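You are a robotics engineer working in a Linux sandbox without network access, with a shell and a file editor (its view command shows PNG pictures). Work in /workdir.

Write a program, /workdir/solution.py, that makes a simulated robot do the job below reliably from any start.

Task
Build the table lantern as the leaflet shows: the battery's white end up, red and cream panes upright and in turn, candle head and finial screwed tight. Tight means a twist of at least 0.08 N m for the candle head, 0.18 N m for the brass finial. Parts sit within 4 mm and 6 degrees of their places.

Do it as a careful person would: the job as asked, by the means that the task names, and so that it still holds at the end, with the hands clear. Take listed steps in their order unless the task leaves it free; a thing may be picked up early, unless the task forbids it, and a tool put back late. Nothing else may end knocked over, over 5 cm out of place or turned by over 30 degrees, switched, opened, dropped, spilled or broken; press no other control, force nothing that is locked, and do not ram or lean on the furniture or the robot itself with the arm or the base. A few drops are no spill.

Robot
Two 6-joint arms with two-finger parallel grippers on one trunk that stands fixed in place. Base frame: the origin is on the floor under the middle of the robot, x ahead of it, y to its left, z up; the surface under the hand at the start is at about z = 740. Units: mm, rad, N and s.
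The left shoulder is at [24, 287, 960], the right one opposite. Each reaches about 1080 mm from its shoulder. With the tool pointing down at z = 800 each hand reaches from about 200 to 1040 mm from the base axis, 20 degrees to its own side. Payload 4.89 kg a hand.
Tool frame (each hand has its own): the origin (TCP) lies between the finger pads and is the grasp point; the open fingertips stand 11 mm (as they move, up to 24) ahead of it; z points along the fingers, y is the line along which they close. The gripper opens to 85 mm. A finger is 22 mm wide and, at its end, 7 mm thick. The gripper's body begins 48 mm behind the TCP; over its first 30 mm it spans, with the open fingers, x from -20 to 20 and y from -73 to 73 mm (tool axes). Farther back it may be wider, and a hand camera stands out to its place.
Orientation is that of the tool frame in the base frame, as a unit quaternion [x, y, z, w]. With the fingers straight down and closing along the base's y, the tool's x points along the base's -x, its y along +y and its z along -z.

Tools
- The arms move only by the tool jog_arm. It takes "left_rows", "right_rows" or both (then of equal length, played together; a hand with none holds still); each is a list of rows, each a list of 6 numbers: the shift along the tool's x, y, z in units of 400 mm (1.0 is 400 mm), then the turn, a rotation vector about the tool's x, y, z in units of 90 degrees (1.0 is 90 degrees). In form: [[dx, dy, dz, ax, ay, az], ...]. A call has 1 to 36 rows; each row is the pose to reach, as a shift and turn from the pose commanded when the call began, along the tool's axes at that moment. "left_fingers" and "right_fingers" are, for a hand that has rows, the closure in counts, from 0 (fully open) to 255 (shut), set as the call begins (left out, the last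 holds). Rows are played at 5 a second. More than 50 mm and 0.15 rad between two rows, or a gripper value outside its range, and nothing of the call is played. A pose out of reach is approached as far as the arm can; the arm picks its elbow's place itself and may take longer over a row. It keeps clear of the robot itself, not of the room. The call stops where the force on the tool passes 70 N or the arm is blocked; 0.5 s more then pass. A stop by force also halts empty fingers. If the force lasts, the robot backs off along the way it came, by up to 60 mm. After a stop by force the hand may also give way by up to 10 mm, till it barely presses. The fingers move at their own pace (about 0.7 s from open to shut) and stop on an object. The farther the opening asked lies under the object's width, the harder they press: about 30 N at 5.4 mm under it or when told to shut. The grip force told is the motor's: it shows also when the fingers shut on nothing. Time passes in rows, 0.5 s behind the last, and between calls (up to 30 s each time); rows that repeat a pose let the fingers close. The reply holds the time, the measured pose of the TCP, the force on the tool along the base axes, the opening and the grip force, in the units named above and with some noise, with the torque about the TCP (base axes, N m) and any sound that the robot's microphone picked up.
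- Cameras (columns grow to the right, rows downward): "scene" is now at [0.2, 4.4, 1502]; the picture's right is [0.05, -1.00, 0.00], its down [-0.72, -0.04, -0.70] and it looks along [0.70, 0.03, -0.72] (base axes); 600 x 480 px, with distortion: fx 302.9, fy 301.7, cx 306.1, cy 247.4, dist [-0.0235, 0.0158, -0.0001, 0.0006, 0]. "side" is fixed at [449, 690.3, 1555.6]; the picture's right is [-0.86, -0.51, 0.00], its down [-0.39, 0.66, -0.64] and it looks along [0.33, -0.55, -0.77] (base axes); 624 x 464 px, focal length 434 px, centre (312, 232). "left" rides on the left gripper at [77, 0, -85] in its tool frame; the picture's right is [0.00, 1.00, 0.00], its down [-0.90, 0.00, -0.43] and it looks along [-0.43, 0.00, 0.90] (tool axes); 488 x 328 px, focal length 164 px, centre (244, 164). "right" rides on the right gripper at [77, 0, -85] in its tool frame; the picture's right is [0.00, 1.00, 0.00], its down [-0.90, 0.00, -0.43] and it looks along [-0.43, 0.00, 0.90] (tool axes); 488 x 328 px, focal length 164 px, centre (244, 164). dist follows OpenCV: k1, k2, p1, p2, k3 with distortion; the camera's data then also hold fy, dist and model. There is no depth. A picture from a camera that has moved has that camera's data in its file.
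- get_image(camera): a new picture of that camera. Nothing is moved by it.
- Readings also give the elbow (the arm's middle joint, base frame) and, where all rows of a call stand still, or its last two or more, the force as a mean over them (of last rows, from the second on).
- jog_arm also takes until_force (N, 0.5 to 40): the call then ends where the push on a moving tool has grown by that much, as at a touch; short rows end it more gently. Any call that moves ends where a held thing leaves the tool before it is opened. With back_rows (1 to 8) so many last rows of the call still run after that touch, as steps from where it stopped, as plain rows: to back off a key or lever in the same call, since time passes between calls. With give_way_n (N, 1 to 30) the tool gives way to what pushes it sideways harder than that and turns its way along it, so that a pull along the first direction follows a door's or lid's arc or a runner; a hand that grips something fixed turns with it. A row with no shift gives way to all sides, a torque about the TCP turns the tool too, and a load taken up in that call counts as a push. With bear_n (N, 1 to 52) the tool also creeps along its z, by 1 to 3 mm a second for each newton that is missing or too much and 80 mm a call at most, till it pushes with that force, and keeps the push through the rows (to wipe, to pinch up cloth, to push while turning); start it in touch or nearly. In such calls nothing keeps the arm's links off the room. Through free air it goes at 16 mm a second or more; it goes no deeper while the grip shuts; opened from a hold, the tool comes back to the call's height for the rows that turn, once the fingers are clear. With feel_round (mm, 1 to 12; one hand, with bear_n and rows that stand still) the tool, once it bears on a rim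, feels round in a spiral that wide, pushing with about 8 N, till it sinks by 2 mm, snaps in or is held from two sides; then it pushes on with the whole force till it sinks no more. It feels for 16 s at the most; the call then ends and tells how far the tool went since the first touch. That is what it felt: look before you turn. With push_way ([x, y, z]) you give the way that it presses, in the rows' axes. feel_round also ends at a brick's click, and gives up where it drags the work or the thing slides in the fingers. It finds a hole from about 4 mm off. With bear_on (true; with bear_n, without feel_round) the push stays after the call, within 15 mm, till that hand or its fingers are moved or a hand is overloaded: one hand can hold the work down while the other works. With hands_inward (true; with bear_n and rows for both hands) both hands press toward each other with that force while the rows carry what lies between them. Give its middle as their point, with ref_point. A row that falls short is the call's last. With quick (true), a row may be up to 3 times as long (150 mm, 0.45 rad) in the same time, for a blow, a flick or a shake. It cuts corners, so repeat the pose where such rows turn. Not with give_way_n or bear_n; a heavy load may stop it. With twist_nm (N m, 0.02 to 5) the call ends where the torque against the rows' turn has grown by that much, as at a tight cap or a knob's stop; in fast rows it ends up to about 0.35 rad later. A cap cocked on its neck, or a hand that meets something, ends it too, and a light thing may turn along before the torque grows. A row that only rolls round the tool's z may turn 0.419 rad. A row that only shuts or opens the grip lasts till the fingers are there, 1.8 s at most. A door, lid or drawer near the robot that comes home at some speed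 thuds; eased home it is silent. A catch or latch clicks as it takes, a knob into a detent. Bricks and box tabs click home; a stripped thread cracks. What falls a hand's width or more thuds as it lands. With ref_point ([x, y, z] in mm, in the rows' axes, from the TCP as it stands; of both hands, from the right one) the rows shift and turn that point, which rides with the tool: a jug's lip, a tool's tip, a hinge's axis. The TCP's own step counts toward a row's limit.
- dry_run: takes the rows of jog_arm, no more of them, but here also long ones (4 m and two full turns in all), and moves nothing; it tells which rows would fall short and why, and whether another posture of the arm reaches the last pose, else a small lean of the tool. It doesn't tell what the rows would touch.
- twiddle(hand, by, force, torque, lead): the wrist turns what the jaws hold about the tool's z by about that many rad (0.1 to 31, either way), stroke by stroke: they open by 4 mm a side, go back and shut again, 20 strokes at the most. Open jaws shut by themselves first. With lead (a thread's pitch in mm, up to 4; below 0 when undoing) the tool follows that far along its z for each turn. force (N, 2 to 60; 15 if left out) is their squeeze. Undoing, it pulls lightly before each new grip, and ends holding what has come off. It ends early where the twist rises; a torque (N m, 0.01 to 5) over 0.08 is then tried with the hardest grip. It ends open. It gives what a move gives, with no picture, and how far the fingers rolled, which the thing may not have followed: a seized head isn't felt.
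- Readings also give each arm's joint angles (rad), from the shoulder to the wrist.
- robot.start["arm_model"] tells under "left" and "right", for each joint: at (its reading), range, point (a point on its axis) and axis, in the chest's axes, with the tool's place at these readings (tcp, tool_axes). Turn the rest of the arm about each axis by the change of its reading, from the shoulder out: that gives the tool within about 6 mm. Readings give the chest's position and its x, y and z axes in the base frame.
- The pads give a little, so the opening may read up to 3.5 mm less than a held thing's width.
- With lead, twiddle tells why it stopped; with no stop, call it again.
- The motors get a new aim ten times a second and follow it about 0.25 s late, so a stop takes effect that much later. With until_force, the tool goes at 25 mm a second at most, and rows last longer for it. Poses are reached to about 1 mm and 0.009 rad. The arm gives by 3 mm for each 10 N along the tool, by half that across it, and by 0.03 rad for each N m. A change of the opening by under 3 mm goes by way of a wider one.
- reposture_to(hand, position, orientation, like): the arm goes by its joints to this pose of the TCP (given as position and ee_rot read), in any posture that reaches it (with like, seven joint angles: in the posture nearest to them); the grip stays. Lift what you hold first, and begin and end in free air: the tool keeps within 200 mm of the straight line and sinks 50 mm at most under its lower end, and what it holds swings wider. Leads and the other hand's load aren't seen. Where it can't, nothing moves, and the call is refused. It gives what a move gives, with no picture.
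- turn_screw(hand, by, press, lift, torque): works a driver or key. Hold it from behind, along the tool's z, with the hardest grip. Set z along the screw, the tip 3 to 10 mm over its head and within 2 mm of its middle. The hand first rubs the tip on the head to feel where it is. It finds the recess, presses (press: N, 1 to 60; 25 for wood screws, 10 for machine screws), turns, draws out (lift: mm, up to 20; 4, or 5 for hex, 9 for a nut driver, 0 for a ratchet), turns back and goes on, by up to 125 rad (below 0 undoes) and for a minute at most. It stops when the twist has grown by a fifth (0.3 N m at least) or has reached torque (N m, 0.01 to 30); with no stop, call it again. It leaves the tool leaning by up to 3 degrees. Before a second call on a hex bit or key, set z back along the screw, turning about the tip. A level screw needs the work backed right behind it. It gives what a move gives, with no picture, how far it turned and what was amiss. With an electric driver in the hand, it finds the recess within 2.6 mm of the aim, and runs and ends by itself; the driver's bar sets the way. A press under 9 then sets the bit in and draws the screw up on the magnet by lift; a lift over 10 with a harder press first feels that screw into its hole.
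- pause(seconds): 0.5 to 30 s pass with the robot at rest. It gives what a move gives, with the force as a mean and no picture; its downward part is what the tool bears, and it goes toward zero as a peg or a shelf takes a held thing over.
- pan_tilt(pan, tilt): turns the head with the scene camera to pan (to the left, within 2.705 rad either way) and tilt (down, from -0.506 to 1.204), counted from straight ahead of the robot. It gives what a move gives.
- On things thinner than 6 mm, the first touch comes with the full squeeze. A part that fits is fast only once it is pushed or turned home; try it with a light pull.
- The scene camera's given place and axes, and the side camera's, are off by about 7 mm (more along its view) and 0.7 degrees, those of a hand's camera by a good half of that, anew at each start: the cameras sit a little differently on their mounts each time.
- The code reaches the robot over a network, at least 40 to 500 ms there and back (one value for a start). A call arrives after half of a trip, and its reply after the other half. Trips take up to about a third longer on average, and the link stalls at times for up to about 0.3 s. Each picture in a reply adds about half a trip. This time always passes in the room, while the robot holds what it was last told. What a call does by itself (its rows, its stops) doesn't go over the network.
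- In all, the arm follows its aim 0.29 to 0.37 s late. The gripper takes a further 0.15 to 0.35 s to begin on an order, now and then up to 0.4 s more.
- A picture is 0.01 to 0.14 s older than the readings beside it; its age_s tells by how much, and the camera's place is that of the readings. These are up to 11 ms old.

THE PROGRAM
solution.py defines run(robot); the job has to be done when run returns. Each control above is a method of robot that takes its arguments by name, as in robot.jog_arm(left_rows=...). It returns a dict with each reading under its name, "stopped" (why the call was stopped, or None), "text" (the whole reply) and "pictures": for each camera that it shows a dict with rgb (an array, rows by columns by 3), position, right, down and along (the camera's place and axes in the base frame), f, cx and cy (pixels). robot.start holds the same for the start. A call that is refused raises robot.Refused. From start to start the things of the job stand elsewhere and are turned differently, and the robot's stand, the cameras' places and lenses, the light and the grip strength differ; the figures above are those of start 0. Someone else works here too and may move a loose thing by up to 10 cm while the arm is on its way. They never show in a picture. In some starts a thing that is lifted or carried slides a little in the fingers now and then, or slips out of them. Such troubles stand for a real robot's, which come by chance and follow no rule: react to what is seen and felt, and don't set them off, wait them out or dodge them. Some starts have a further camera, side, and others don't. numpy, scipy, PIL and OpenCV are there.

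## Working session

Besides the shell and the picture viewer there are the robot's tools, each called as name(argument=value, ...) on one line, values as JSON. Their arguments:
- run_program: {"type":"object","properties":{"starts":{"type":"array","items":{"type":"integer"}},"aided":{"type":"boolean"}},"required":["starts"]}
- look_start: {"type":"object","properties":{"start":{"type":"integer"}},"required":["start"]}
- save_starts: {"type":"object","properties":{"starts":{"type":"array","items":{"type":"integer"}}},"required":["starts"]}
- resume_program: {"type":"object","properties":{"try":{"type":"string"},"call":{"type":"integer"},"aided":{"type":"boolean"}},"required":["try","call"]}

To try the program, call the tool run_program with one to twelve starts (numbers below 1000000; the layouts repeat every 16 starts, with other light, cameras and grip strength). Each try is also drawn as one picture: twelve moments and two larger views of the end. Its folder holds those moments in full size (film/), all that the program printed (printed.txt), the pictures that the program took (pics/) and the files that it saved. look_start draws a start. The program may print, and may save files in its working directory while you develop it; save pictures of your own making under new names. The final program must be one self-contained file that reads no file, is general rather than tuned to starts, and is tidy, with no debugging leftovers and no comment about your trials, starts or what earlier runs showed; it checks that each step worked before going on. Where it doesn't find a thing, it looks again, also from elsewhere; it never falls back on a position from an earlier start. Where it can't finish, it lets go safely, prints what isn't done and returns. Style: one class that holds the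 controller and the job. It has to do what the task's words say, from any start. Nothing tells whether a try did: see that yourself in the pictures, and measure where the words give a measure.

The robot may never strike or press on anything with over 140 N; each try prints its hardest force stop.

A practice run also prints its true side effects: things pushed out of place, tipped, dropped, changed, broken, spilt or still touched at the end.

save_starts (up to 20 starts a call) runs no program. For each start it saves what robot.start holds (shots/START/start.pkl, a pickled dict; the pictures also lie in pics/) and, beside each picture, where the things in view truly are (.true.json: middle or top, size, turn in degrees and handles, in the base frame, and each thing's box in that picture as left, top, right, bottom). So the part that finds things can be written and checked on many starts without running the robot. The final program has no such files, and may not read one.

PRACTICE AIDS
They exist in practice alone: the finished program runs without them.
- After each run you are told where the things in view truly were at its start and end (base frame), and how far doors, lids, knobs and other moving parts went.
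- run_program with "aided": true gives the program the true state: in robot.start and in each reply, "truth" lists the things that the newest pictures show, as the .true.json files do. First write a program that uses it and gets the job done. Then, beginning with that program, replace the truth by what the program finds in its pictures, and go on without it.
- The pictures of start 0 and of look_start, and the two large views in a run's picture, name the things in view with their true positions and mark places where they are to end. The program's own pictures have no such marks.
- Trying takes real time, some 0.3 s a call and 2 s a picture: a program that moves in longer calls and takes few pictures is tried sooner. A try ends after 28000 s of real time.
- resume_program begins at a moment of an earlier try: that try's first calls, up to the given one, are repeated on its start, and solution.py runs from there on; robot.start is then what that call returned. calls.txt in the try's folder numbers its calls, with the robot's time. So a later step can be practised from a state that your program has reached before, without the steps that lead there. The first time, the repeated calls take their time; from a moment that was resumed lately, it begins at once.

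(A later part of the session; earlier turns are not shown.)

```bash
cd /workdir; cat src/b_vision.py
```

```text
# ---------------------------------------------------------------- pictures

def make_view(picture, lens, opening):
    """A hand camera's picture. Its lens record holds the corrections that calibration finds."""
    axes = np.array([picture["right"], picture["down"], picture["along"]], float).T
    told = twist(picture["position"], Rotation.from_matrix(axes).as_rotvec())
    rgb = cv2.GaussianBlur(np.asarray(picture["rgb"], np.float32), (0, 0), 0.6)
    return Record(rgb=rgb, told=told, tool=told @ inverse(CAMERA_MOUNT), lens=lens, f=picture["f"],
                  centre=np.array([picture["cx"], picture["cy"]]) - 0.5, maps=None,
                  gripper=[planes_of(solid) for solid in hand_solids(opening)[:7]])


def camera_of(view):
    return view.told @ twist(view.lens.error[:3], view.lens.error[3:6])


def project(view, points):
    local = carry(inverse(camera_of(view)), points)
    focal = view.f * (1 + view.lens.error[6])
    return focal * local[..., :2] / np.maximum(local[..., 2:], 1.0) + view.centre


def in_picture(view, pixels, border=3):
    size = np.array(view.rgb.shape[1::-1])
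    return ((pixels > border) & (pixels < size - 1 - border)).all(axis=-1)


def behind_gripper(view, points, grow):
    to_tool = inverse(view.tool)
    local, eye = carry(to_tool, points), carry(to_tool, camera_of(view)[:3, 3])
    return np.any([hidden(local, eye, planes, grow) for planes in view.gripper], axis=0)


def colour_maps(view):
    """How much each pixel looks like each material, judged against the table's own colour."""
    if view.maps is not None:
        return view.maps
    rows, columns = np.mgrid[:view.rgb.shape[0]:2, :view.rgb.shape[1]:2]
    rays = np.dstack([(columns - view.centre[0]) / view.f, (rows - view.centre[1]) / view.f,
                      np.ones(rows.shape)])
    covered = behind_gripper(view, carry(camera_of(view), 400 * rays.reshape(-1, 3)), 4)
    covered = cv2.resize(covered.reshape(rows.shape).astype(np.uint8), view.rgb.shape[1::-1])
    if view.lens.white is None:
        grid = np.array(list(itertools.product(range(600, 950, 10), range(-300, 600, 10), [TABLE])))
        pixels = project(view, grid)
        column, row = pixels[in_picture(view, pixels)].astype(int).T
        seen = view.rgb[row, column][covered[row, column] == 0]
        view.lens.white = np.median(seen[seen[:, 1] > 0.85 * np.median(seen[:, 1])], axis=0)
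    red, light, blue = np.log((view.rgb + 6) / (view.lens.white + 6)).transpose(2, 0, 1)
    warm, sunny = red - light, light - blue
    table = (ramp(np.abs(warm), 0.1, 0.06) * ramp(np.abs(sunny - 0.05), 0.16, 0.11)
             * ramp(light, -0.8, -0.6) * (1 - covered))
    contrast = light - cv2.blur(light * table, (71, 71)) / (cv2.blur(table, (71, 71)) + 1e-3)
    plain = ramp(np.abs(warm), 0.14, 0.07)
    wood = np.maximum(ramp(warm - sunny, 0.1, 0.28), ramp(warm, 0.38, 0.55) * ramp(sunny, 0.8, 0.6))
    view.maps = {
        "wood": wood * ramp(warm, 0.02, 0.1),
        "red": ramp(warm, 0.6, 1.0),
        "green": ramp(-warm, 0.15, 0.35) * ramp(sunny, -0.4, -0.25),
        "blue": ramp(-warm - sunny, 0.2, 0.55) * ramp(-sunny, 0.1, 0.22) * ramp(-warm, 0.04, 0.12),
        "brass": ramp(sunny - warm, 0.2, 0.5) * ramp(warm, -0.1, 0),
        "amber": ramp(warm, 0.12, 0.25) * ramp(sunny, 0.3, 0.55),
        "yellow": ramp(sunny, 0.15, 0.35) * ramp(light, -0.7, -0.35),
        "pine": ramp(warm, 0.07, 0.15) * ramp(sunny, 0.04, 0.14) * (1 - wood),
        "white": ramp(contrast, 0.06, 0.22) * plain * ramp(np.abs(sunny + 0.02), 0.2, 0.1),
        "frost": ramp(-contrast, 0.04, 0.16) * plain * ramp(np.abs(sunny + 0.1), 0.16, 0.08)
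        * ramp(light, -1.0, -0.8),
        "paper": ramp(-sunny, 0.06, 0.12) * plain * ramp(light, -0.5, -0.25),
        "table": table,
        "open": 1.0 - covered}
    cream = ramp(np.maximum(contrast, light - 0.1), 0.06, 0.2) * plain * ramp(np.abs(sunny - 0.05), 0.2, 0.1)
    painted = np.max([view.maps["red"], view.maps["yellow"], cream], axis=0)
    view.maps["painted"] = ndimage.grey_closing(painted, size=7)
    view.maps = {name: values.astype(np.float32) for name, values in view.maps.items()}
    return view.maps


def sample(picture, pixels):
    return cv2.remap(picture, pixels.astype(np.float32), None, cv2.INTER_LINEAR)


def without(view, parts):
    """The view with what these parts cover ruled out."""
    maps = dict(colour_maps(view))
    maps["open"] = maps["open"].copy()
    for corners in [carry(part.pose, solid) for part in parts for solid in MODELS[part.kind].solids]:
        depth = carry(inverse(camera_of(view)), corners)[:, 2:] - 20
        ahead = depth[:, 0] > 0
        if ahead.any():
            share = depth[ahead, None] / (depth[ahead, None] - depth[~ahead])
            cuts = corners[ahead, None] * (1 - share) + corners[~ahead] * share
            pixels = project(view, np.r_[corners[ahead], cuts.reshape(-1, 3)])
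            cv2.fillConvexPoly(maps["open"], cv2.convexHull(pixels.round().astype(np.int32)), 0.0)
    return Record(**{**vars(view), "maps": maps})


def colour_score(shape, places, axes, views):
    """How well the colours in the views agree with a part at each of these places."""
    score = 0.0
    for colour, probes, weight in shape.colours:
        points = places[:, None] + probes @ axes[:3, :3].T
        total = count = 0.0
        for view in views:
            maps, pixels = colour_maps(view), project(view, points)
            seen = sample(maps["open"], pixels)
            total += (seen * sample(maps[colour], pixels)).sum(axis=1)
            count += seen.sum(axis=1)
        score += weight * total / np.maximum(count, min(1.5, 0.5 * len(views)) * len(probes))
    return score / sum(weight for _, _, weight in shape.colours if weight > 0)


def colour_candidates(shape, heading, views, allowed, count):
    """The best places on the table for a part turned about so, by colour, as (score, pose)."""
    step = float(np.clip(shape.radius / 8, 4, 14))
    xs, ys = np.arange(440, 1200, step), np.arange(-620, 860, step)
    places = np.stack(np.meshgrid(xs, ys, [TABLE]), axis=-1).reshape(-1, 3)
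    places = places[allowed(places)]
    if not len(places):
        return []
    yaws = heading + (np.zeros(1) if not shape.period else np.arange(-30, 30, 7.5)
                      if shape.period == 60 else np.arange(-36, 37, 6))
    scores = np.array([np.concatenate([colour_score(shape, chunk, turn("z", yaw), views) for chunk
                                       in np.array_split(places, len(places) // 8000 + 1)])
                       for yaw in yaws])
    best, found = scores.max(axis=0), []
    for _ in range(count):
        index = best.argmax()
        place, yaw, score = places[index], yaws[scores[:, index].argmax()], best[index]
        nearby = place + np.mgrid[-3:4, -3:4, :1].reshape(3, -1).T * step / 3
        for angle in yaw + np.arange(-4.5, 5, 1.5) if shape.period else [0]:
            finer = colour_score(shape, nearby, turn("z", angle), views)
            if finer.max() > score:
                place, yaw, score = nearby[finer.argmax()], angle, finer.max()
        found.append((score, upright(*place, yaw)))
        best = np.where(np.linalg.norm(places - place, axis=1) < shape.radius + 25, -9, best)
    return found


def evidence(points, views, materials):
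    """How surely the views that can see these points show one of the materials there."""
    total, count = 0.0, 0
    for view in views:
        maps, pixels = colour_maps(view), project(view, points)
        seen = sample(maps["open"], pixels) > 0.5
        shown = sample(np.max([maps[material] for material in materials], axis=0), pixels)
        total, count = total + seen * shown, count + seen
    return np.where(count > 1, (total / np.maximum(count, 1)) ** 2, 0.3 * np.where(count, total, 0.7))


def looks_score(looks, poses, views):
    """How well the colours in the views agree with a part in each of these poses."""
    return sum(weight * evidence(probes @ poses[:, :3, :3].transpose(0, 2, 1) + poses[:, None, :3, 3],
                                 views, materials).mean(axis=1) for materials, probes, weight in looks)


def toppled_candidates(shape, looks, views, solids, low, high):
    """The poses, however the part may lie, that agree best with the colours between two corners."""
    random, (materials, inside, _) = np.random.default_rng(0), looks[0]
    seeds = np.dstack([random.uniform(low, high, (900, 900, 2)), TABLE + 220 * random.random((900, 900)) ** 2.5])
    seeds = seeds[evidence(seeds, views, materials) > random.uniform(0.35, 0.7, (900, 900))]
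    if not len(seeds):
        return []

    def merit(poses):
        lowest = (poses[:, 2, :3] @ np.concatenate(shape.solids).T).min(axis=1) + poses[:, 2, 3] - TABLE
        return looks_score(looks, poses, views) - ramp(-lowest, 4, 12) - 0.1 * ramp(lowest, 3, 10)

    size = 24000
    angles = np.c_[random.uniform(0, 360, size), random.choice([0, 90, 90, 180], size), np.zeros(size)]
    poses = np.tile(np.eye(4), (size, 1, 1))
    poses[:, :3, :3] = Rotation.from_euler("ZXZ", angles, degrees=True).as_matrix()
    poses[::3, :3, :3] = Rotation.random(size // 3, 0).as_matrix()
    anchors = inside[random.integers(len(inside), size=size), :, None]
    poses[:, :3, 3] = seeds[random.integers(len(seeds), size=size)] - (poses[:, :3, :3] @ anchors)[..., 0]
    poses, centre = poses[np.argsort(-merit(poses))[:200]], shift(z=shape.height / 2)
    for reach in (6, 4, 3, 2, 1.5, 1):
        steps = np.tile(np.eye(4), (len(poses) * 16, 1, 1))
        noise = random.normal(size=(len(steps), 6)) * reach * (np.arange(len(steps)) % 16 > 0)[:, None]
        steps[:, :3, 3] = noise[:, :3]
        steps[:, :3, :3] = Rotation.from_rotvec(noise[:, 3:] * 1.5 / shape.height).as_matrix()
        tries = np.repeat(poses, 16, axis=0) @ centre @ steps @ inverse(centre)
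        poses = tries[merit(tries).reshape(-1, 16).argmax(axis=1) + 16 * np.arange(len(poses))]
    scores = merit(poses) - [buried(shape, pose, solids) > 0.35 for pose in poses]
    middles, found = (poses @ centre)[:, :3, 3], []
    while len(found) < 3 and scores.max() > 0.12:
        best = scores.argmax()
        found.append(poses[best])
        scores[(np.linalg.norm(middles - middles[best], axis=1) < shape.height / 2)
               & (np.abs(poses[:, :3, 2] @ poses[best, :3, 2]) > 0.8)] = 0
    return found


def picture_is_upright(pose, views):
    """Whether a pane in this pose has its blossoms or leaves, which fill the upper half, on top."""
    face, moment = sheet(range(-20, 21, 2), range(14, 112, 2)), 0.0
    for view in views:
        pixels = project(view, carry(pose, face))[None]
        red, green, _ = sample(view.rgb, pixels)[0].T + 10
        seen = sample(colour_maps(view)["open"], pixels)[0] > 0.5
        if seen.mean() > 0.9:
            motif = np.abs(np.log(red / green) - np.median(np.log(red / green)))
            moment += (motif * seen) @ (face[:, 2] - face[:, 2].mean())
    return moment >= 0


GRID = np.mgrid[400:1250:5, -700:950:5, TABLE:TABLE + 1].transpose(1, 2, 3, 0)[:, :, 0]


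def on_grid(values, places):
    cells = np.rint((places[..., :2] - GRID[0, 0, :2]) / 5).astype(int)
    cells = np.clip(cells, 0, np.array(values.shape) - 1)
    return values[cells[..., 0], cells[..., 1]]


def away(place):
    """For each cell of the grid, its level distance from a place."""
    return np.linalg.norm(GRID[..., :2] - place[:2], axis=-1)


def table_corner(views):
    """The near right corner of the table top, from where the views show it bare."""
    seen = np.max([sample(colour_maps(view)["table"], project(view, GRID)) for view in views], axis=0)
    labels = ndimage.label(ndimage.binary_opening(seen > 0.5, np.ones((3, 3))))[0]
    middle = labels[(np.abs(GRID[..., :2] - (780, 100)) < (180, 400)).all(axis=-1)]
    bare = labels == np.bincount(middle[middle > 0]).argmax()
    near = [GRID[column.argmax(), 0, 0] for column in bare.T[np.abs(GRID[0, :, 1]) < 350] if column.any()]
    right = [GRID[0, row.argmax(), 1] for row in bare[np.abs(GRID[:, 0, 0] - 800) < 170] if row.any()]
    return np.array([np.percentile(near, 30), np.median(right)])


def depth_inside(cells):
    """For each cell of the grid, how far it lies inside a region; below 0 outside."""
    return 5 * (ndimage.distance_transform_edt(cells) - ndimage.distance_transform_edt(~cells))


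# ---------------------------------------------------------------- fitting models to edges

def visible_edges(shape, pose, view, others):
    """The model's edge samples that this view shows: points, pixels, and normals in the picture."""
    eye = camera_of(view)[:3, 3]
    own_eye = carry(inverse(pose), eye)
    one = ((own_eye - shape.points) * shape.one).sum(axis=1) > 0
    other = ((own_eye - shape.points) * shape.other).sum(axis=1) > 0
    bend = (shape.one * shape.other).sum(axis=1)
    chosen = np.flatnonzero((one != other) | (one & other & ((bend < 0.8) | (bend > 0.9999))))
    for planes in shape.planes:
        chosen = chosen[~hidden(shape.points[chosen], own_eye, planes, -0.4)]
    points = carry(pose, shape.points[chosen])
    keep = in_picture(view, project(view, points)) & ~behind_gripper(view, points, 2.5)
    for planes in others:
        keep[keep] = ~hidden(points[keep], eye, planes, 0.3)
    chosen, points = chosen[keep], points[keep]
    pixels = project(view, points)
    along = project(view, points + shape.tangents[chosen] @ pose[:3, :3].T) - pixels
    return Record(view=view, points=points, pixels=pixels, normals=unit(along)[:, ::-1] * (-1, 1),
                  weight=np.minimum(np.linalg.norm(along, axis=1) * 1.6, 1.0)
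                  * np.where((one != other)[chosen], 1.0, 0.5))


def edge_profiles(edges, reach):
    """Edge strength across each sample: offsets in pixels, raw slope, and a share from 0 to 1."""
    offsets = np.arange(-reach - 0.5, reach + 0.51, 0.25)
    across = edges.pixels[:, None] + edges.normals[:, None] * offsets[:, None]
    along = edges.normals[:, None, ::-1] * (1, -1)
    colour = np.mean([cv2.remap(edges.view.rgb, (across + k * along).astype(np.float32), None,
                                cv2.INTER_CUBIC, borderMode=cv2.BORDER_REPLICATE)
                      for k in (-1, 0, 1)], axis=0)
    slope = np.linalg.norm(colour[:, 4:] - colour[:, :-4], axis=2)
    relative = (slope / (colour[:, 2:-2].mean(axis=2) + 30)) ** 2
    return offsets[2:-2], slope, relative / (relative + 0.09 ** 2)


def edge_offsets(edges, reach):
    """Where the picture's edge lies from each sample, in pixels, and how clear it is."""
    offsets, slope, share = edge_profiles(edges, reach + 0.5)
    peaks = (slope[:, 1:-1] >= slope[:, :-2]) & (slope[:, 1:-1] > slope[:, 2:])
    liking = peaks * slope[:, 1:-1] * np.exp(-(offsets[1:-1] / reach) ** 2)
    rows, best = np.arange(len(slope)), liking.argmax(axis=1) + 1
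    before, peak, after = (slope[rows, best + k] for k in (-1, 0, 1))
    between = 0.5 * (before - after) / np.minimum(before - 2 * peak + after, -1e-6)
    return offsets[best] + 0.25 * np.clip(between, -1, 1), share[rows, best] * peaks.any(axis=1)


def edge_weights(edges, offsets, share, reach):
    return edges.weight * share / (1 + (offsets / (0.3 * reach)) ** 2) / 0.6 ** 2


def edge_jacobians(edges, pivot):
    """How the samples move across their edges with the part's pose and with the lens error."""
    view, camera = edges.view, camera_of(edges.view)
    local = carry(inverse(camera), edges.points)
    outward = ((edges.pixels - view.centre) * edges.normals).sum(axis=1, keepdims=True)
    slope = np.c_[view.f * edges.normals, -outward] / local[:, 2:]
    world = slope @ camera[:3, :3].T
    return (np.c_[world, np.cross(edges.points - pivot, world)],
            np.c_[-slope, np.cross(slope, local), outward])


def freedom(x=0.0, y=0.0, z=0.0, roll=0.0, pitch=0.0, yaw=0.0, axes=np.eye(4)):
    """How far a pose may be off along and about some axes, as a matrix of standard steps."""
    spread = np.r_[x, y, z, np.radians([roll, pitch, yaw])]
    return np.kron(np.eye(2), axes[:3, :3]) * spread


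def search_pose(shape, pose, views, spread, pivot, others, random):
    """The pose within the spread at which the model's edges meet the most edges in the views."""
    sets = [visible_edges(shape, pose, view, others) for view in views]
    sets = [edges for edges in sets if len(edges.points)]
    if not sets:
        return np.zeros(6)
    moves = np.concatenate([edge_jacobians(edges, pivot)[0] for edges in sets]) @ spread
    reach = float(np.clip(np.ceil(2.5 * np.linalg.norm(moves, axis=1).max()), 2, 30))
    share = np.concatenate([edge_profiles(edges, reach)[2] * 1.5 * edges.weight[:, None]
                            for edges in sets])
    share = (share - 0.7 * ndimage.uniform_filter1d(share, 21, axis=1)) / len(share)
    tries, rows = np.zeros((1, 6)), np.arange(len(share))
    for scale, count in ((1.1, 2500), (0.3, 800), (0.1, 400)):
        tries = np.r_[tries, tries[random.integers(len(tries), size=count)]
                      + random.normal(size=(count, 6)) * scale * spread.any(axis=0)]
        columns = np.clip(np.rint((tries @ moves.T + reach) * 4).astype(int), 0, share.shape[1] - 1)
        scores = share[rows, columns].sum(axis=1) - 0.004 * (tries ** 2).sum(axis=1)
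        tries = tries[np.argsort(-scores)[:12]]
    return spread @ tries[0]


def edges_met(edges, offsets, share):
    return (edges.weight * ramp(share, 0.1, 0.4) * ramp(np.abs(offsets), 1.3, 0.6)).sum()


def height_support(shape, pose, view, others):
    """Of the model's edges that tell its height, the share that the view shows at this pose."""
    edges = visible_edges(shape, pose, view, others)
    if not len(edges.points):
        return 0.0
    edges.weight = edges.weight * edge_jacobians(edges, pose[:3, 3])[0][:, 2] ** 2
    return edges_met(edges, *edge_offsets(edges, 1.5)) / (edges.weight.sum() + 1)


def fit_pose(shape, pose, views, spread, others=(), pivot=(0, 0, 0), search=True):
    """Fits a model to the views. Gives the pose, the share of its edges found, and its doubt."""
    random = np.random.default_rng(0)
    pivot, step = carry(pose, pivot), np.zeros(6)
    for scale in (1.0, 0.35) if search else ():
        step += search_pose(shape, nudged(pose, step, pivot), views, spread * scale,
                            pivot + step[:3], others, random)
    amount, support, seen = np.linalg.pinv(spread) @ step, 0.0, 0
    for reach in (2.5, 2.0, 1.5, 1.5):
        step = spread @ amount
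        normal, pull, found, total = np.eye(6), -amount, 0.0, 0.0
        for view in views:
            edges = visible_edges(shape, nudged(pose, step, pivot), view, others)
            if len(edges.points):
                offsets, share = edge_offsets(edges, reach)
                moves = edge_jacobians(edges, pivot + step[:3])[0] @ spread
                weights = edge_weights(edges, offsets, share, reach)
                normal += moves.T @ (moves * weights[:, None])
                pull += moves.T @ (offsets * weights)
                found += edges_met(edges, offsets, share)
                total += edges.weight.sum()
        amount = amount + np.linalg.solve(normal, pull)
        support, seen = found / max(total, 6.0), total
    return Record(pose=nudged(pose, spread @ amount, pivot), support=support, seen=seen,
                  doubt=spread @ np.linalg.solve(normal, spread.T))


def sureness(fit):
    """A fit's support, counted for less where few edges were in sight."""
    return fit.support * fit.seen / (fit.seen + 20)


def calibrate(shape, pose, views, others):
    """Adjusts the lenses' errors and a part's place together to fit the views; gives the place."""
    lenses = list({id(view.lens): view.lens for view in views}.values())
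    stiffness = np.tile(np.array([3, 3, 3, 0.006, 0.006, 0.006, 0.01]) ** -2.0, len(lenses))
    for reach in (7, 6, 5, 4, 4, 3, 3, 2.5, 2, 2, 1.5, 1.5, 1.5):
        normal = np.diag(np.r_[stiffness, 0.01, 0.01, 100])
        pull = np.r_[-stiffness * np.concatenate([lens.error for lens in lenses]), 0, 0, 0]
        for view in views:
            edges = visible_edges(shape, pose, view, others)
            if len(edges.points):
                offsets, share = edge_offsets(edges, reach)
                by_pose, by_lens = edge_jacobians(edges, pose[:3, 3])
                moves = np.hstack([by_lens * (lens is view.lens) for lens in lenses]
                                  + [by_pose[:, (0, 1, 5)]])
                weights = edge_weights(edges, offsets, share, reach)
                normal += moves.T @ (moves * weights[:, None])
                pull += moves.T @ (offsets * weights)
        *changes, x, y, yaw = np.linalg.solve(normal, pull)
        for lens, change in zip(lenses, np.reshape(changes, (-1, 7))):
            lens.error = lens.error + change
        pose = nudged(pose, np.array([x, y, 0, 0, 0, yaw]), pose[:3, 3])
    return pose
```

```bash
cd /workdir; sed -n 1,540p src/c_controller.py
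```

```text
# ---------------------------------------------------------------- the job

def grip_rule(heights, width, yaws=range(0, 360, 15), tilts=(0, 15, 30), spare=24, lift=12, toppled=None):
    """Where and how a standing part is pinched, how much wider the jaws open, how far it is lifted,
    and the height, width and spare opening of the pinch if it has toppled."""
    return Record(heights=heights, width=width, yaws=yaws, tilts=tilts, spare=spare, lift=lift,
                  toppled=toppled or (heights[0], width, 16))


def seat_rule(entry, force, short=4.0, twist=None, lead=None):
    """The height from which a part goes straight down, its push, how far short it may stop,
    and for a screwed part the twist (N m) that it is given and its thread's pitch."""
    return Record(entry=entry, force=force, short=short, twist=twist, lead=lead)


def new_part(kind, pose, frame):
    """A thing on the table. Its frame is the rack or base that it sits in, its origin where it was taken."""
    return Record(kind=kind, pose=pose, frame=frame, missing=False, origin=Record(frame=frame, pose=pose))


GRIPS = {
    "base": grip_rule((48,), 25),
    "battery": grip_rule((42,), 14, toppled=(35, 14, 16)),
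    "candle head": grip_rule((26,), 34, tilts=(0,)),
    "chimney": grip_rule((86,), 53, spare=22, toppled=(76, 53, 16)),
    "post": grip_rule((120, 127), 19, yaws=(60, 90, 120, 240, 270, 300), spare=11, lift=30,
                      toppled=(105, 20, 20)),
    "pane": grip_rule((106, 114, 122), 4, yaws=(0, 180), spare=14, lift=28, toppled=(105, 60, 11)),
    "crown": grip_rule((42,), 24, yaws=range(0, 360, 60)),
    "roof": grip_rule((46,), 46, yaws=range(0, 360, 60), tilts=(0,)),
    "finial": grip_rule((19.5,), 26, tilts=(0,), toppled=(18, 26, 22)),
}
SEATS = {
    "battery": seat_rule(65, 6, short=12),
    "candle head": seat_rule(81, 5, short=8, twist=0.13, lead=1.5),
    "chimney": seat_rule(120, 6, short=3),
    "post": seat_rule(26, 10),
    "pane": seat_rule(152.5, 6, short=55),
    "crown": seat_rule(152.5, 10, short=3),
    "roof": seat_rule(220, 8),
    "finial": seat_rule(220.5, 5, short=10.5, twist=0.26, lead=1.25),
}
CONTENTS = {kind: 6 if kind in ("post", "pane") else 1 for kind in SEATS}
RACKS = {"post rack": Record(member="post", seats=POST_RACK, pitch=70, play=(1.2, 1.2, 0, 0.7, 0.7, 1.5)),
         "pane rack": Record(member="pane", seats=PANE_RACK, pitch=35, play=(0.8, 0.5, 0, 2.5, 0.3, 0.5))}
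PROBES = [(0, 0), (0, 0), (0, 1.5), (0, -1.5), (1.5, 0), (-1.5, 0), (0, 0),
          (1.5, 2.6), (-1.5, -2.6), (-1.5, 2.6), (1.5, -2.6), (3, 0), (-3, 0)]
SURVEY_OFFSETS = [(0, 0), (110, -90), (-60, 80), (60, 150)]
SAFE_HEIGHT = TABLE + 200
EDGE_GRIP_GAP = 42
ATTEMPTS = 7


def standing_grasps(kind):
    """The ways to pinch a part that stands; tool is the tool's pose in the part's frame."""
    rule = GRIPS[kind]
    for height, tilt, yaw in itertools.product(rule.heights, rule.tilts, rule.yaws):
        cost = tilt + 2.5 * (height - rule.heights[0]) + 8 * (kind == "post" and yaw % 180 != 90)
        tool = shift(z=height) @ downward(yaw, tilt) @ shift(z=12 - fingertips(rule.width))
        yield Record(tool=tool, pinch=UP * height, width=rule.width, slack=3,
                     opening=rule.width + rule.spare, cost=cost)


def toppled_grasps(kind, pose):
    """The ways to pinch a part that lies in this pose: slanted near its top, or straight anywhere."""
    (top, width, spare), shape = GRIPS[kind].toppled, MODELS[kind]
    across = pose[:3, 0] if kind == "pane" else unit(np.cross(UP, pose[:3, 2]))
    ways = ring(12, 1, 0) @ pose[:3, :3].T if kind != "pane" and pose[2, 2] < -0.9 else (across, -across)
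    pinches = [(top, tilt) for tilt in (0, 15, 30, 45, 58, -15, -30, -45, -58)]
    pinches += [(height, tilt) for height in (0.6 * top, 0.2 * top) for tilt in (0, 30, -30)]
    for way, (height, tilt), opening in itertools.product(ways, pinches, (width + spare, width + 7)):
        tool, down = shift(*carry(pose, UP * height)), unit(way * way[2] - UP)
        tool[:3, :3] = np.c_[np.cross(way, down), way, down]
        tool = tool @ turn("y", -tilt) @ shift(z=12 - fingertips(width))
        lowest = carry(tool, np.concatenate(hand_solids(width)[:2]))[:, 2].min()
        tool = inverse(pose) @ shift(z=max(0.0, TABLE - 0.3 - lowest)) @ tool
        palm = [planes_of(solid) for solid in hand_solids(width)[6:]]
        if clearance(carry(inverse(tool), shape.skin), 0, palm) > 2:
            cost = 0.5 * abs(tilt) + 12 * (tilt < 0) + 25 * (height != top) + 25 * (opening < width + spare)
            yield Record(tool=tool, pinch=UP * height, width=width, slack=10, opening=opening, cost=cost)


class LanternBuilder:
    """Controls the two arms and builds the lantern with them."""

    def __init__(self, robot):
        self.robot = robot
        self.readings = dict(robot.start)
        self.aim = {hand: self.tool(hand) for hand in HANDS}
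        self.lenses = {hand: Record(error=np.zeros(7), white=None) for hand in HANDS}
        self.parts = {}
        self.held = None
        self.overview = []
        self.table = None
        self.wall = np.inf

    # ------------------------------------------------------------ moving

    def call(self, control, **arguments):
        reply = getattr(self.robot, control)(**arguments)
        self.readings.update(reply)
        if self.held:
            self.set_pose(self.held.part, self.tool(self.held.hand) @ self.held.pose)
        return reply

    def tool(self, hand):
        rotation = Rotation.from_quat(self.readings[hand + "_ee_rot"])
        return twist(self.readings[hand + "_position"], rotation.as_rotvec())

    def opening(self, hand):
        return float(np.clip(self.readings[hand + "_grip_width"], 0, 85))

    def loaded(self, hand):
        return bool(self.held) and self.held.hand == hand

    def play(self, hand, poses, **options):
        """Takes the tool through the poses. Gives the reason if the move was stopped."""
        stopped = None
        while poses and not stopped:
            batch, poses = poses[:20], poses[20:]
            steps = [inverse(self.aim[hand]) @ pose for pose in batch]
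            rows = [np.r_[step[:3, 3] / 400, rotvec_of(step) / (np.pi / 2)].tolist() for step in steps]
            stopped = self.call("jog_arm", **{hand + "_rows": rows}, **options)["stopped"]
            miss = inverse(batch[-1]) @ self.tool(hand)
            arrived = np.linalg.norm(miss[:3, 3]) < 5 and np.linalg.norm(rotvec_of(miss)) < 0.02
            self.aim[hand] = batch[-1] if arrived and not stopped else self.tool(hand)
            if self.loaded(hand) and not self.holding(stopped):
                kind, self.held = self.held.part.kind, None
                raise RuntimeError(f"the {kind} slipped out of the fingers")
            if poses and not arrived and not stopped:
                self.note("  SHORT", P(batch[-1]), P(self.aim[hand]), self.readings[hand + "_joint angles"])  # dev
                if np.linalg.norm(miss[:3, 3]) > 40:
                    raise RuntimeError(f"the {hand} arm does not follow")
                poses = straight_way(hand, self.aim[hand], poses[0], 30) + poses[1:]
        return stopped

    def holding(self, stopped):
        """Whether the last move's readings say that the part is still in the fingers."""
        narrowed = self.held.width - self.opening(self.held.hand)
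        return "left the tool" not in (stopped or "") and narrowed < min(self.held.width / 2, 9)

    def glide(self, hand, *goals, step=40):
        """Moves through free air, in straight lines from goal to goal."""
        poses = [self.aim[hand]]
        for goal in goals:
            poses += straight_way(hand, poses[-1], goal, step)
        stopped = self.play(hand, poses[1:] + poses[-1:])
        if stopped:
            raise RuntimeError(f"the {hand} arm was stopped: {stopped}")

    def feel(self, hand, goal, force, step):
        """Moves toward the goal until the tool meets this force. Tells whether it did."""
        return bool(self.play(hand, straight_way(hand, self.aim[hand], goal, step), until_force=force))

    def rise(self, hand, height, step=12):
        self.glide(hand, shift(z=height) @ self.aim[hand], step=step)

    def lower(self, hand, depth, force, step=2.5):
        return self.feel(hand, shift(z=-depth) @ self.aim[hand], force, step)

    def settle(self, hand, goal, tip=(0, 0, 0), tolerance=0.6):
        """Corrects the tool's pose until a point that rides with it is where the goal puts it."""
        for _ in range(8):
            tool = self.tool(hand)
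            miss, lean = carry(goal, tip) - carry(tool, tip), rotvec_of(goal @ inverse(tool))
            if np.hypot(*miss[:2]) < tolerance and abs(miss[2]) < 1.2 and np.linalg.norm(lean) < 0.009:
                break
            self.aim[hand] = tool
            better = nudged(tool, np.r_[miss, lean * (np.linalg.norm(lean) > 0.005)], carry(tool, tip))
            self.play(hand, straight_way(hand, tool, better, 10))
            tolerance += 0.04
        self.aim[hand] = self.tool(hand)

    def set_jaws(self, hand, opening):
        counts = int(np.clip(round(255 * (1 - opening / 85.5)), 0, 255))
        self.play(hand, [self.aim[hand]] * 2, **{hand + "_fingers": counts})

    def room(self, hand, pose, opening, solids):
        """The distance from the hand, the wrist and what is held to the table, the wall and solids."""
        points, room = hand_skin(int(np.ceil(opening / 2) * 2))
        if self.loaded(hand):
            skin = carry(self.held.pose, MODELS[self.held.part.kind].skin)
            points, room = np.r_[points, skin], np.r_[room, np.full(len(skin), 2)]
        points, room = np.r_[carry(pose, points), posture(hand, pose).joints], np.r_[room, 65, 65, 65]
        heights = points[:, 2] - TABLE
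        fingertip = room == 0
        least = min(np.where(fingertip, 20 * (heights + 1), heights - room).min(),
                    (self.wall - points[:, 1] - room).min())
        return min(least, clearance(points, room, solids)) if least > -3 else least

    def reachable(self, hand, pose):
        """The pose, drawn in as far as the arm's reach and the wall on the left need."""
        for _ in range(2):
            pose = shift(y=min(0.0, self.wall - 75 - posture(hand, pose).joints[:, 1].max())) @ pose
        return within_reach(hand, pose)

    def travel(self, hand, goal):
        """Parks the other hand and takes this one to the goal, or as near as it can get."""
        self.park(HANDS[hand == "left"])
        self.cross(hand, self.reachable(hand, goal))

    def park(self, hand):
        if np.linalg.norm(self.aim[hand][:3, 3] - PARKED[hand][:3, 3]) > 20:
            self.cross(hand, PARKED[hand])

    def cross(self, hand, goal):
        """Goes up, across and down to the goal, by the lowest way that is well clear."""
        start, opening, loaded = self.aim[hand], self.opening(hand), self.loaded(hand)
        solids, margin = self.obstacles(), 35 if loaded and self.held.part.kind == "pane" else 22
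        ends = min(25, *(self.room(hand, pose, opening, solids) - 3 for pose in (start, goal)))
        lowest = max(start[2, 3], goal[2, 3])
        if not loaded and np.linalg.norm((goal - start)[:2, 3]) > 30:
            lowest = max(lowest, SAFE_HEIGHT)
        best = None
        for height in lowest + np.array([0, 15, 30, 60, 90, 120, 160, 200, 250]):
            tops = [self.reachable(hand, shift(z=height - pose[2, 3]) @ pose) for pose in (start, goal)]
            bulge = max(posture(hand, pose).joints[:, 1].max()
                        for pose in straight_way(hand, *tops, 30)) - (self.wall - 74)
            if bulge > 0:
                tops[1:1] = [shift(y=-bulge - 10) @ pose for pose in tops]
            up, *across, down = (min(self.room(hand, pose, opening, solids)
                                     for pose in straight_way(hand, *leg, 30))
                                 for leg in zip([start, *tops], [*tops, goal]))
            spare = min(min(across) - margin, min(up, down) - ends)
            if best is None or spare > best[0] + 0.5:
                best = spare, min(across), tops
            if spare >= 0:
                break
        if best[1] < 3:
            raise RuntimeError(f"the {hand} arm finds no clear way")
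        self.glide(hand, *best[2], goal, step=28 if loaded else 45)

    # ------------------------------------------------------------ what is where

    def members(self, frame):
        return [part for part in self.parts.values() if part.frame is frame]

    def shape_of(self, frame):
        return assembly(MODELS[frame.kind], [(MODELS[part.kind], inverse(frame.pose) @ part.pose)
                                             for part in self.members(frame)])

    def set_pose(self, frame, pose):
        for part in self.members(frame):
            part.pose = pose @ inverse(frame.pose) @ part.pose
        frame.pose = pose

    def others(self, *left_out):
        return [part for part in self.parts.values()
                if not any(one is part or one is part.frame for one in left_out)]

    def obstacles(self, *left_out, with_held=False):
        left_out += (self.held.part,) if self.held and not with_held else ()
        return [planes for part in self.others(*left_out)
                for planes in carried_planes(MODELS[part.kind], part.pose)]

    def free_table(self, *movable):
        """For each cell, its distance from the table's rim and from all but the movable parts."""
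        free = self.table > 0
        for part in self.others(*movable):
            sides = ConvexHull(carry(part.pose, MODELS[part.kind].skin)[:, :2]).equations
            free &= (GRID[..., :2] @ sides[:, :2].T + sides[:, 2]).max(axis=-1) > 0
        return depth_inside(free)

    def free_places(self, part, hand):
        """Upright poses at some roomy places on the table, well within the hand's reach."""
        room = np.minimum(self.free_table(part), 75)
        merit = np.where((room > MODELS[part.kind].radius + 10) & (GRID[..., 1] < self.wall - 230),
                         room - 0.4 * np.maximum(away(SHOULDERS[hand]) - 660, 0)
                         - 0.01 * away(part.pose[:3, 3]), -np.inf)
        spots = []
        while len(spots) < 6 and merit.max() > -60:
            spots.append(GRID.reshape(-1, 3)[merit.argmax()])
            merit[away(spots[-1]) < 55] = -np.inf
        if not spots:
            raise RuntimeError(f"there is no room for the {part.kind} on the table")
        return [upright(*spot, yaw) for spot in spots for yaw in range(0, 360, 20)]

    # ------------------------------------------------------------ looking

    def look(self, hand):
        picture = self.robot.get_image(camera=hand)["pictures"][hand]
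        view = make_view(picture, self.lenses[hand], self.opening(hand))
        if self.loaded(hand):
            self.set_pose(self.held.part, view.tool @ self.held.pose)
        return view

    def look_from(self, hand, pose):
        self.travel(hand, pose)
        if self.opening(hand) < 80:
            self.set_jaws(hand, 85)
        return self.look(hand)

    def survey(self, offset=(0, 0)):
        """Looks over the whole table from high up, with both hands."""
        def station(hand, x, y, tilt):
            return self.look_from(hand, shift(x + offset[0], y + offset[1], 1110) @ downward(0, tilt))

        self.overview = [station("right", 620, -300, 12), station("right", 650, -20, 8),
                         station("left", 600, 120, 12), station("left", 730, 400, 5)]
        if self.table is None:
            corner = table_corner(self.overview)
            self.table = np.minimum(GRID[..., :2] - corner, corner + TABLE_SIZE - GRID[..., :2]).min(axis=-1)
            self.wall = corner[1] + TABLE_SIZE[1] + 15
        self.overview.append(station("left", 600, min(self.wall - 190, 640), 12))

    def candidates(self, part, views, near=False):
        """Fits at the places on the table where the views may show the part standing, best first."""
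        shape, others = self.shape_of(part), self.others(part)
        solids = self.obstacles(part, with_held=True)

        def allowed(places):
            free = on_grid(self.table, places) > -10
            if near:
                free &= np.linalg.norm((places - part.pose[:3, 3])[:, :2], axis=1) < 130
            return free & (distances(places + (0, 0, 5), solids).min(axis=0) > min(shape.radius / 2, 20))

        masked = [without(view, others) for view in views] if shape.radius < 50 else views
        count = 1 if shape.radius > 50 else 2 if near else 5
        found = []
        for colour, pose in colour_candidates(shape, yaw_of(part.pose), masked, allowed, count):
            fit = self.fit_in_place(part, pose, views, 8)
            self.note("  candidate", part.kind, round(colour, 2), fit)  # dev
            if colour > 0.15 and fit.support > 0.35:
                found.append((colour + fit.support, fit))
        return [fit for _, fit in sorted(found, key=lambda entry: -entry[0])]

    def fit_in_place(self, part, pose, views, spread):
        """Fits a resting thing that may be shifted and turned a little from a pose."""
        shape, solids = self.shape_of(part), self.obstacles(part, with_held=True)
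        yaw = min(spread / 2, 3) * bool(shape.period) if standing(pose) else spread * 50 / shape.height
        spread = freedom(spread, spread, yaw=yaw)
        if part.kind not in RACKS:
            return fit_pose(shape, pose, views, spread, solids, (0, 0, shape.height / 2))
        fit = self.fit_rack(part, pose, views, spread, solids)
        for step in (RACKS[part.kind].pitch, -RACKS[part.kind].pitch):
            other = self.fit_rack(part, fit.pose @ shift(y=step), views, spread, solids)
            while sureness(other) > sureness(fit):
                fit, other = other, self.fit_rack(part, other.pose @ shift(y=step), views, spread, solids)
        return fit

    def fit_rack(self, rack, pose, views, spread, solids):
        """Fits a rack, and then each part as it stands in it. The support is that of them all."""
        shape, member = MODELS[rack.kind], MODELS[RACKS[rack.kind].member]
        seats = [inverse(rack.pose) @ part.pose for part in self.members(rack)]

        def cover(pose, but=None):
            return solids + [planes for seat in seats if seat is not but
                             for planes in carried_planes(member, pose @ seat)]

        fit = fit_pose(shape, pose, views, spread, cover(pose))
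        fit.members = [fit_pose(member, fit.pose @ seat, views,
                                freedom(*RACKS[rack.kind].play, axes=fit.pose @ seat),
                                cover(fit.pose, seat) + carried_planes(shape, fit.pose)) for seat in seats]
        fit.seen, met = np.sum([(one.seen, one.seen * one.support) for one in [fit, *fit.members]], axis=0)
        fit.support = met / max(fit.seen, 6)
        return fit

    def track(self, part, view, spread=3.0):
        """Measures a resting thing anew, also if it has moved. Tells whether the view shows it."""
        fit = self.fit_in_place(part, part.pose, [view], spread)
        doubtful = fit.support < (0.85 if part.kind in RACKS else 0.6) and fit.seen > 12
        if doubtful and standing(part.pose) and part.kind not in ("post", "pane"):
            self.note("  poor", part.kind, fit)  # dev
            for found in self.candidates(part, [view], near=True):
                found = self.fit_in_place(part, found.pose, [view], spread)
                if found.support > max(fit.support + 0.05, 0.55) and found.seen > 12:
                    fit = found
        self.note("  track", part.kind, fit, fit.pose[:2, 3] - part.pose[:2, 3])  # dev
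        if fit.support < (0.65 if part.kind in RACKS else 0.45):
            return False
        self.set_pose(part, fit.pose)
        for member, seen in zip(self.members(part), getattr(fit, "members", ())):
            self.note("  in rack", seen, seen.pose[:3, 3] - member.pose[:3, 3])  # dev
            member.missing = seen.support < 0.4 and seen.seen > 20
            if seen.support > 0.55 and seen.seen > 20:
                member.pose = seen.pose
        return True

    def viewpoint(self, hand, target, height, yaw, tilt=0):
        """A pose from which the hand looks along its fingers at the target; None if there is none."""
        pose = shift(*target) @ downward(yaw, tilt) @ shift(z=-height)
        fits = posture(hand, pose).spare > 0 and abs(posture(hand, pose).roll) < 168
        return pose if fits and self.room(hand, pose, self.opening(hand), self.obstacles()) > 20 else None

    def nearer_hand(self, place):
        return min(HANDS, key=lambda hand: np.linalg.norm(place - SHOULDERS[hand]))

    def look_closely(self, part):
        """Looks at a part from above, with the hand that reaches it best."""
        hand = self.nearer_hand(part.pose[:3, 3])
        height = max(SAFE_HEIGHT, TABLE + self.shape_of(part).height + 60)
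        solids, best = self.obstacles(part), None
        heading = posture(hand, part.pose @ downward()).heading
        for yaw in heading + np.array([0, 40, -40, 80, -80, 120, -120, 160, -160]):
            pose = self.reachable(hand, shift(*part.pose[:2, 3], height) @ downward(yaw))
            eye, skin = carry(pose, CAMERA_MOUNT[:3, 3]), carry(part.pose, MODELS[part.kind].skin)
            shown = 1 - np.mean(np.any([hidden(skin, eye, planes, 0) for planes in solids], axis=0))
            score = shown - abs(yaw - heading) / 2000 + min(self.room(hand, pose, 85, solids) - 20, 0)
            if best is None or score > best[0]:
                best = score, pose
        return self.look_from(hand, best[1])

    def circle(self, place, height=SAFE_HEIGHT, radius=35):
        """Views of a place on the table from three sides."""
        hand, solids, views = self.nearer_hand(place), self.obstacles(), []
        heading = posture(hand, shift(*place) @ downward()).heading
        for yaw in heading + np.array([-115, 0, 115]):
            poses = [self.reachable(hand, shift(*place[:2], height + more) @ downward(yaw) @ shift(x=radius))
                     for more in range(0, 240, 30)]
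            views.append(self.look_from(hand, max(poses, key=lambda pose: min(self.room(hand, pose, 85, solids), 25) // 5)))
        return views

    def find(self, part):
        """Finds a standing part in the overview, looking again from elsewhere if need be."""
        for offset in SURVEY_OFFSETS:
            if any(offset):
                self.survey(offset)
            for fit in self.candidates(part, self.overview)[:3]:
                self.set_pose(part, fit.pose)
                if MODELS[part.kind].radius > 35 or self.track(part, self.look_closely(part), 5):
                    return
        raise RuntimeError(f"the {part.kind} was not found")

    def add(self, kind):
        part = self.parts[kind] = new_part(kind, np.eye(4), None)
        if kind in RACKS:
            member = RACKS[kind].member
            for number, seat in enumerate(RACKS[kind].seats):
                self.parts[f"{member} {number}"] = new_part(member, seat, part)
        self.find(part)

    def relocate(self, part):
        """Looks for a rack or the base where it was, and then all over the table."""
        if not self.track(part, self.look_closely(part), 5):
            self.survey()
            self.find(part)

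    def fit_freely(self, part, pose, views, seated=False):
        """Fits a part near any pose, or near a seat in which it may lean."""
        shape, solids = LOOSE_MODELS[part.kind], self.obstacles(part)
        roll, sway = 6 * bool(shape.period), 300 / max(shape.height, 50)
        pivot = (0, 0, 0 if seated else shape.height / 2)

        def fitted(pose, *spread):
            return fit_pose(shape, pose, views, freedom(*spread, axes=pose), solids, pivot)

        spread = np.r_[(1.5, 1.5, 0.5) if seated else (4, 4, 5), sway, sway, roll]
        fit = fitted(pose, *spread)
        for scale in (2.5, 1.8):
            other = fitted(fitted(fit.pose, *spread * scale).pose, *spread * 0.6)
            fit = max(fit, other, key=sureness)
        if part.kind == "post":
            fit = max((fitted(fit.pose @ turn("z", angle), 1.5, 1.5, 0.5 if seated else 3, 1, 1, 10)
                       for angle in range(0, 360, 30)), key=sureness)
        return fit if seated else self.fit_resting(part, fit, views)

    def fit_resting(self, part, fit, views):
        """The fit, laid on the table unless it is better as it leans on something."""
        shape, solids = LOOSE_MODELS[part.kind], self.obstacles(part)
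        rest, skin = resting(shape, fit.pose), carry(fit.pose, shape.skin)
        spread = freedom(2.5, 2.5, yaw=3 * (bool(shape.period) or not standing(rest)))
        laid = fit_pose(shape, rest, views, spread, solids, (0, 0, shape.height / 2))
        on_edge = part.kind == "pane" and abs(rest[2, 1]) < 0.5
        propped = clearance(skin, 0, solids) < 8 and skin[:, 2].min() > TABLE - 4
        margin = -0.1 if buried(shape, laid.pose, solids) > 0.05 else 0.04
        return fit if on_edge or propped and sureness(fit) > sureness(laid) + margin else laid

    def loose_fits(self, part, views, seats, place, reach):
        """Fits of a part that may lie anyhow near a place or be in one of the seats, best first."""
        shape, looks, solids = MODELS[part.kind], LOOKS.get(part.kind), self.obstacles(part)
        slender = part.kind in ("post", "pane")
        guesses = [] if slender else [fit.pose for fit in self.candidates(part, views)[:2]]
        if looks:
            alike = [other for other in self.others(part) if MODELS[other.kind].height > 90
                     or any(colour in looks[0][0] for colour, _, _ in MODELS[other.kind].colours)]
            masked = [without(view, alike) for view in views]
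            top = GRID[self.table > 0][:, :2]
            low, high = (np.clip(place[:2] + way, top.min(axis=0), top.max(axis=0)) for way in (-reach, reach))
            guesses += toppled_candidates(shape, looks, masked, solids, low, high)
        if part.kind in ("battery", "candle head", "finial"):
            guesses += [flipped(shape, pose) for pose in guesses]
        fits = []
        for pose, seated in [(pose, False) for pose in guesses] + [(pose, True) for pose in seats]:
            fit = self.fit_freely(part, pose, views, seated)
            colour = looks_score(looks, fit.pose[None], masked)[0] if looks else 0.5
            if looks and standing(fit.pose) and not slender:
                colour = max(colour, colour_score(shape, fit.pose[None, :3, 3], fit.pose, masked)[0])
            fit.merit = (sureness(fit) + 0.7 * np.clip(colour, 0, 0.6)
                         + (0.1 if seated else -buried(shape, fit.pose, solids)))
            self.note("  loose", part.kind, fit, round(colour, 2), seated, round(fit.merit, 2))  # dev
            fits.append(fit)
        return sorted(fits, key=lambda fit: -fit.merit)

    def search(self, part, seats=()):
        """Finds a loose part, in whatever pose it has come to rest."""
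        shape, seats = MODELS[part.kind], [*seats, part.origin.pose]
        places, seen, offsets = [middle_of(shape, part.pose)], [], SURVEY_OFFSETS[:3]
        part.pose, best = shift(*places[0][:2]), Record(merit=0.5, pose=None)
        while best.merit < 0.72 and len(seen) < 7 and (places or offsets):
            if places:
                seen.append(places.pop(0))
                views = self.circle(seen[-1], max(SAFE_HEIGHT, seen[-1][2] + shape.height / 2 + 40))
                fits = self.loose_fits(part, views, seats, seen[-1], 320)
                near = np.linalg.norm((middle_of(shape, fits[0].pose) - seen[-1])[:2]) < 70
                if near and fits[0].support > 0.55 and fits[0].merit > best.merit:
                    best = Record(merit=fits[0].merit, pose=self.top_end(part, fits[0].pose, views))
            else:
                self.survey(offsets.pop(0))
                fits = self.loose_fits(part, self.overview, [], seen[0], 2000)
            for fit in fits[:2]:
                place = middle_of(shape, fit.pose)
                if fit.merit > 0.5 and all(np.linalg.norm((place - other)[:2]) > 60 for other in seen + places):
                    places.append(place)
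        if best.pose is None:
            raise LookupError(f"the {part.kind} was not found")
        part.pose = best.pose
        if np.linalg.norm((part.pose - part.origin.pose)[:3, 3]) < 8 and standing(part.pose):
            part.frame = part.origin.frame
        self.note("FOUND", part.kind, P(part.pose), middle_of(shape, part.pose), round(best.merit, 2), bool(part.frame))  # dev

    def top_end(self, part, pose, views):
        """The pose, turned end for end where the part's shape doesn't tell which end is the top."""
        if part.kind == "pane":
            keep = picture_is_upright(pose, views)
        elif part.kind in ("post", "chimney"):
            toward = unit(SHOULDERS[self.nearer_hand(pose[:3, 3])] - pose[:3, 3])
            keep = pose[:3, 2] @ (toward * (1, 1, 0) + 6 * UP) > 0
        else:
            keep = True
        return pose if keep else flipped(MODELS[part.kind], pose)

    def view_base(self, hand):
        """Views of the base from all round, as far as the hand gets there."""
        base, views = self.parts["base"], []
        heading = posture(hand, base.pose @ downward()).heading
        for yaw, height, tilt in ((0, 230, 0), (-75, 200, 0), (-155, 190, 0), (-90, 110, 0), (-50, 120, 30),
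                                  (0, 95, 0), (50, 120, 30), (85, 110, 0), (160, 130, 0), (80, 220, 0)):
            poses = (self.viewpoint(hand, base.pose[:3, 3] + (0, 0, 10), height + more, heading + yaw,
```

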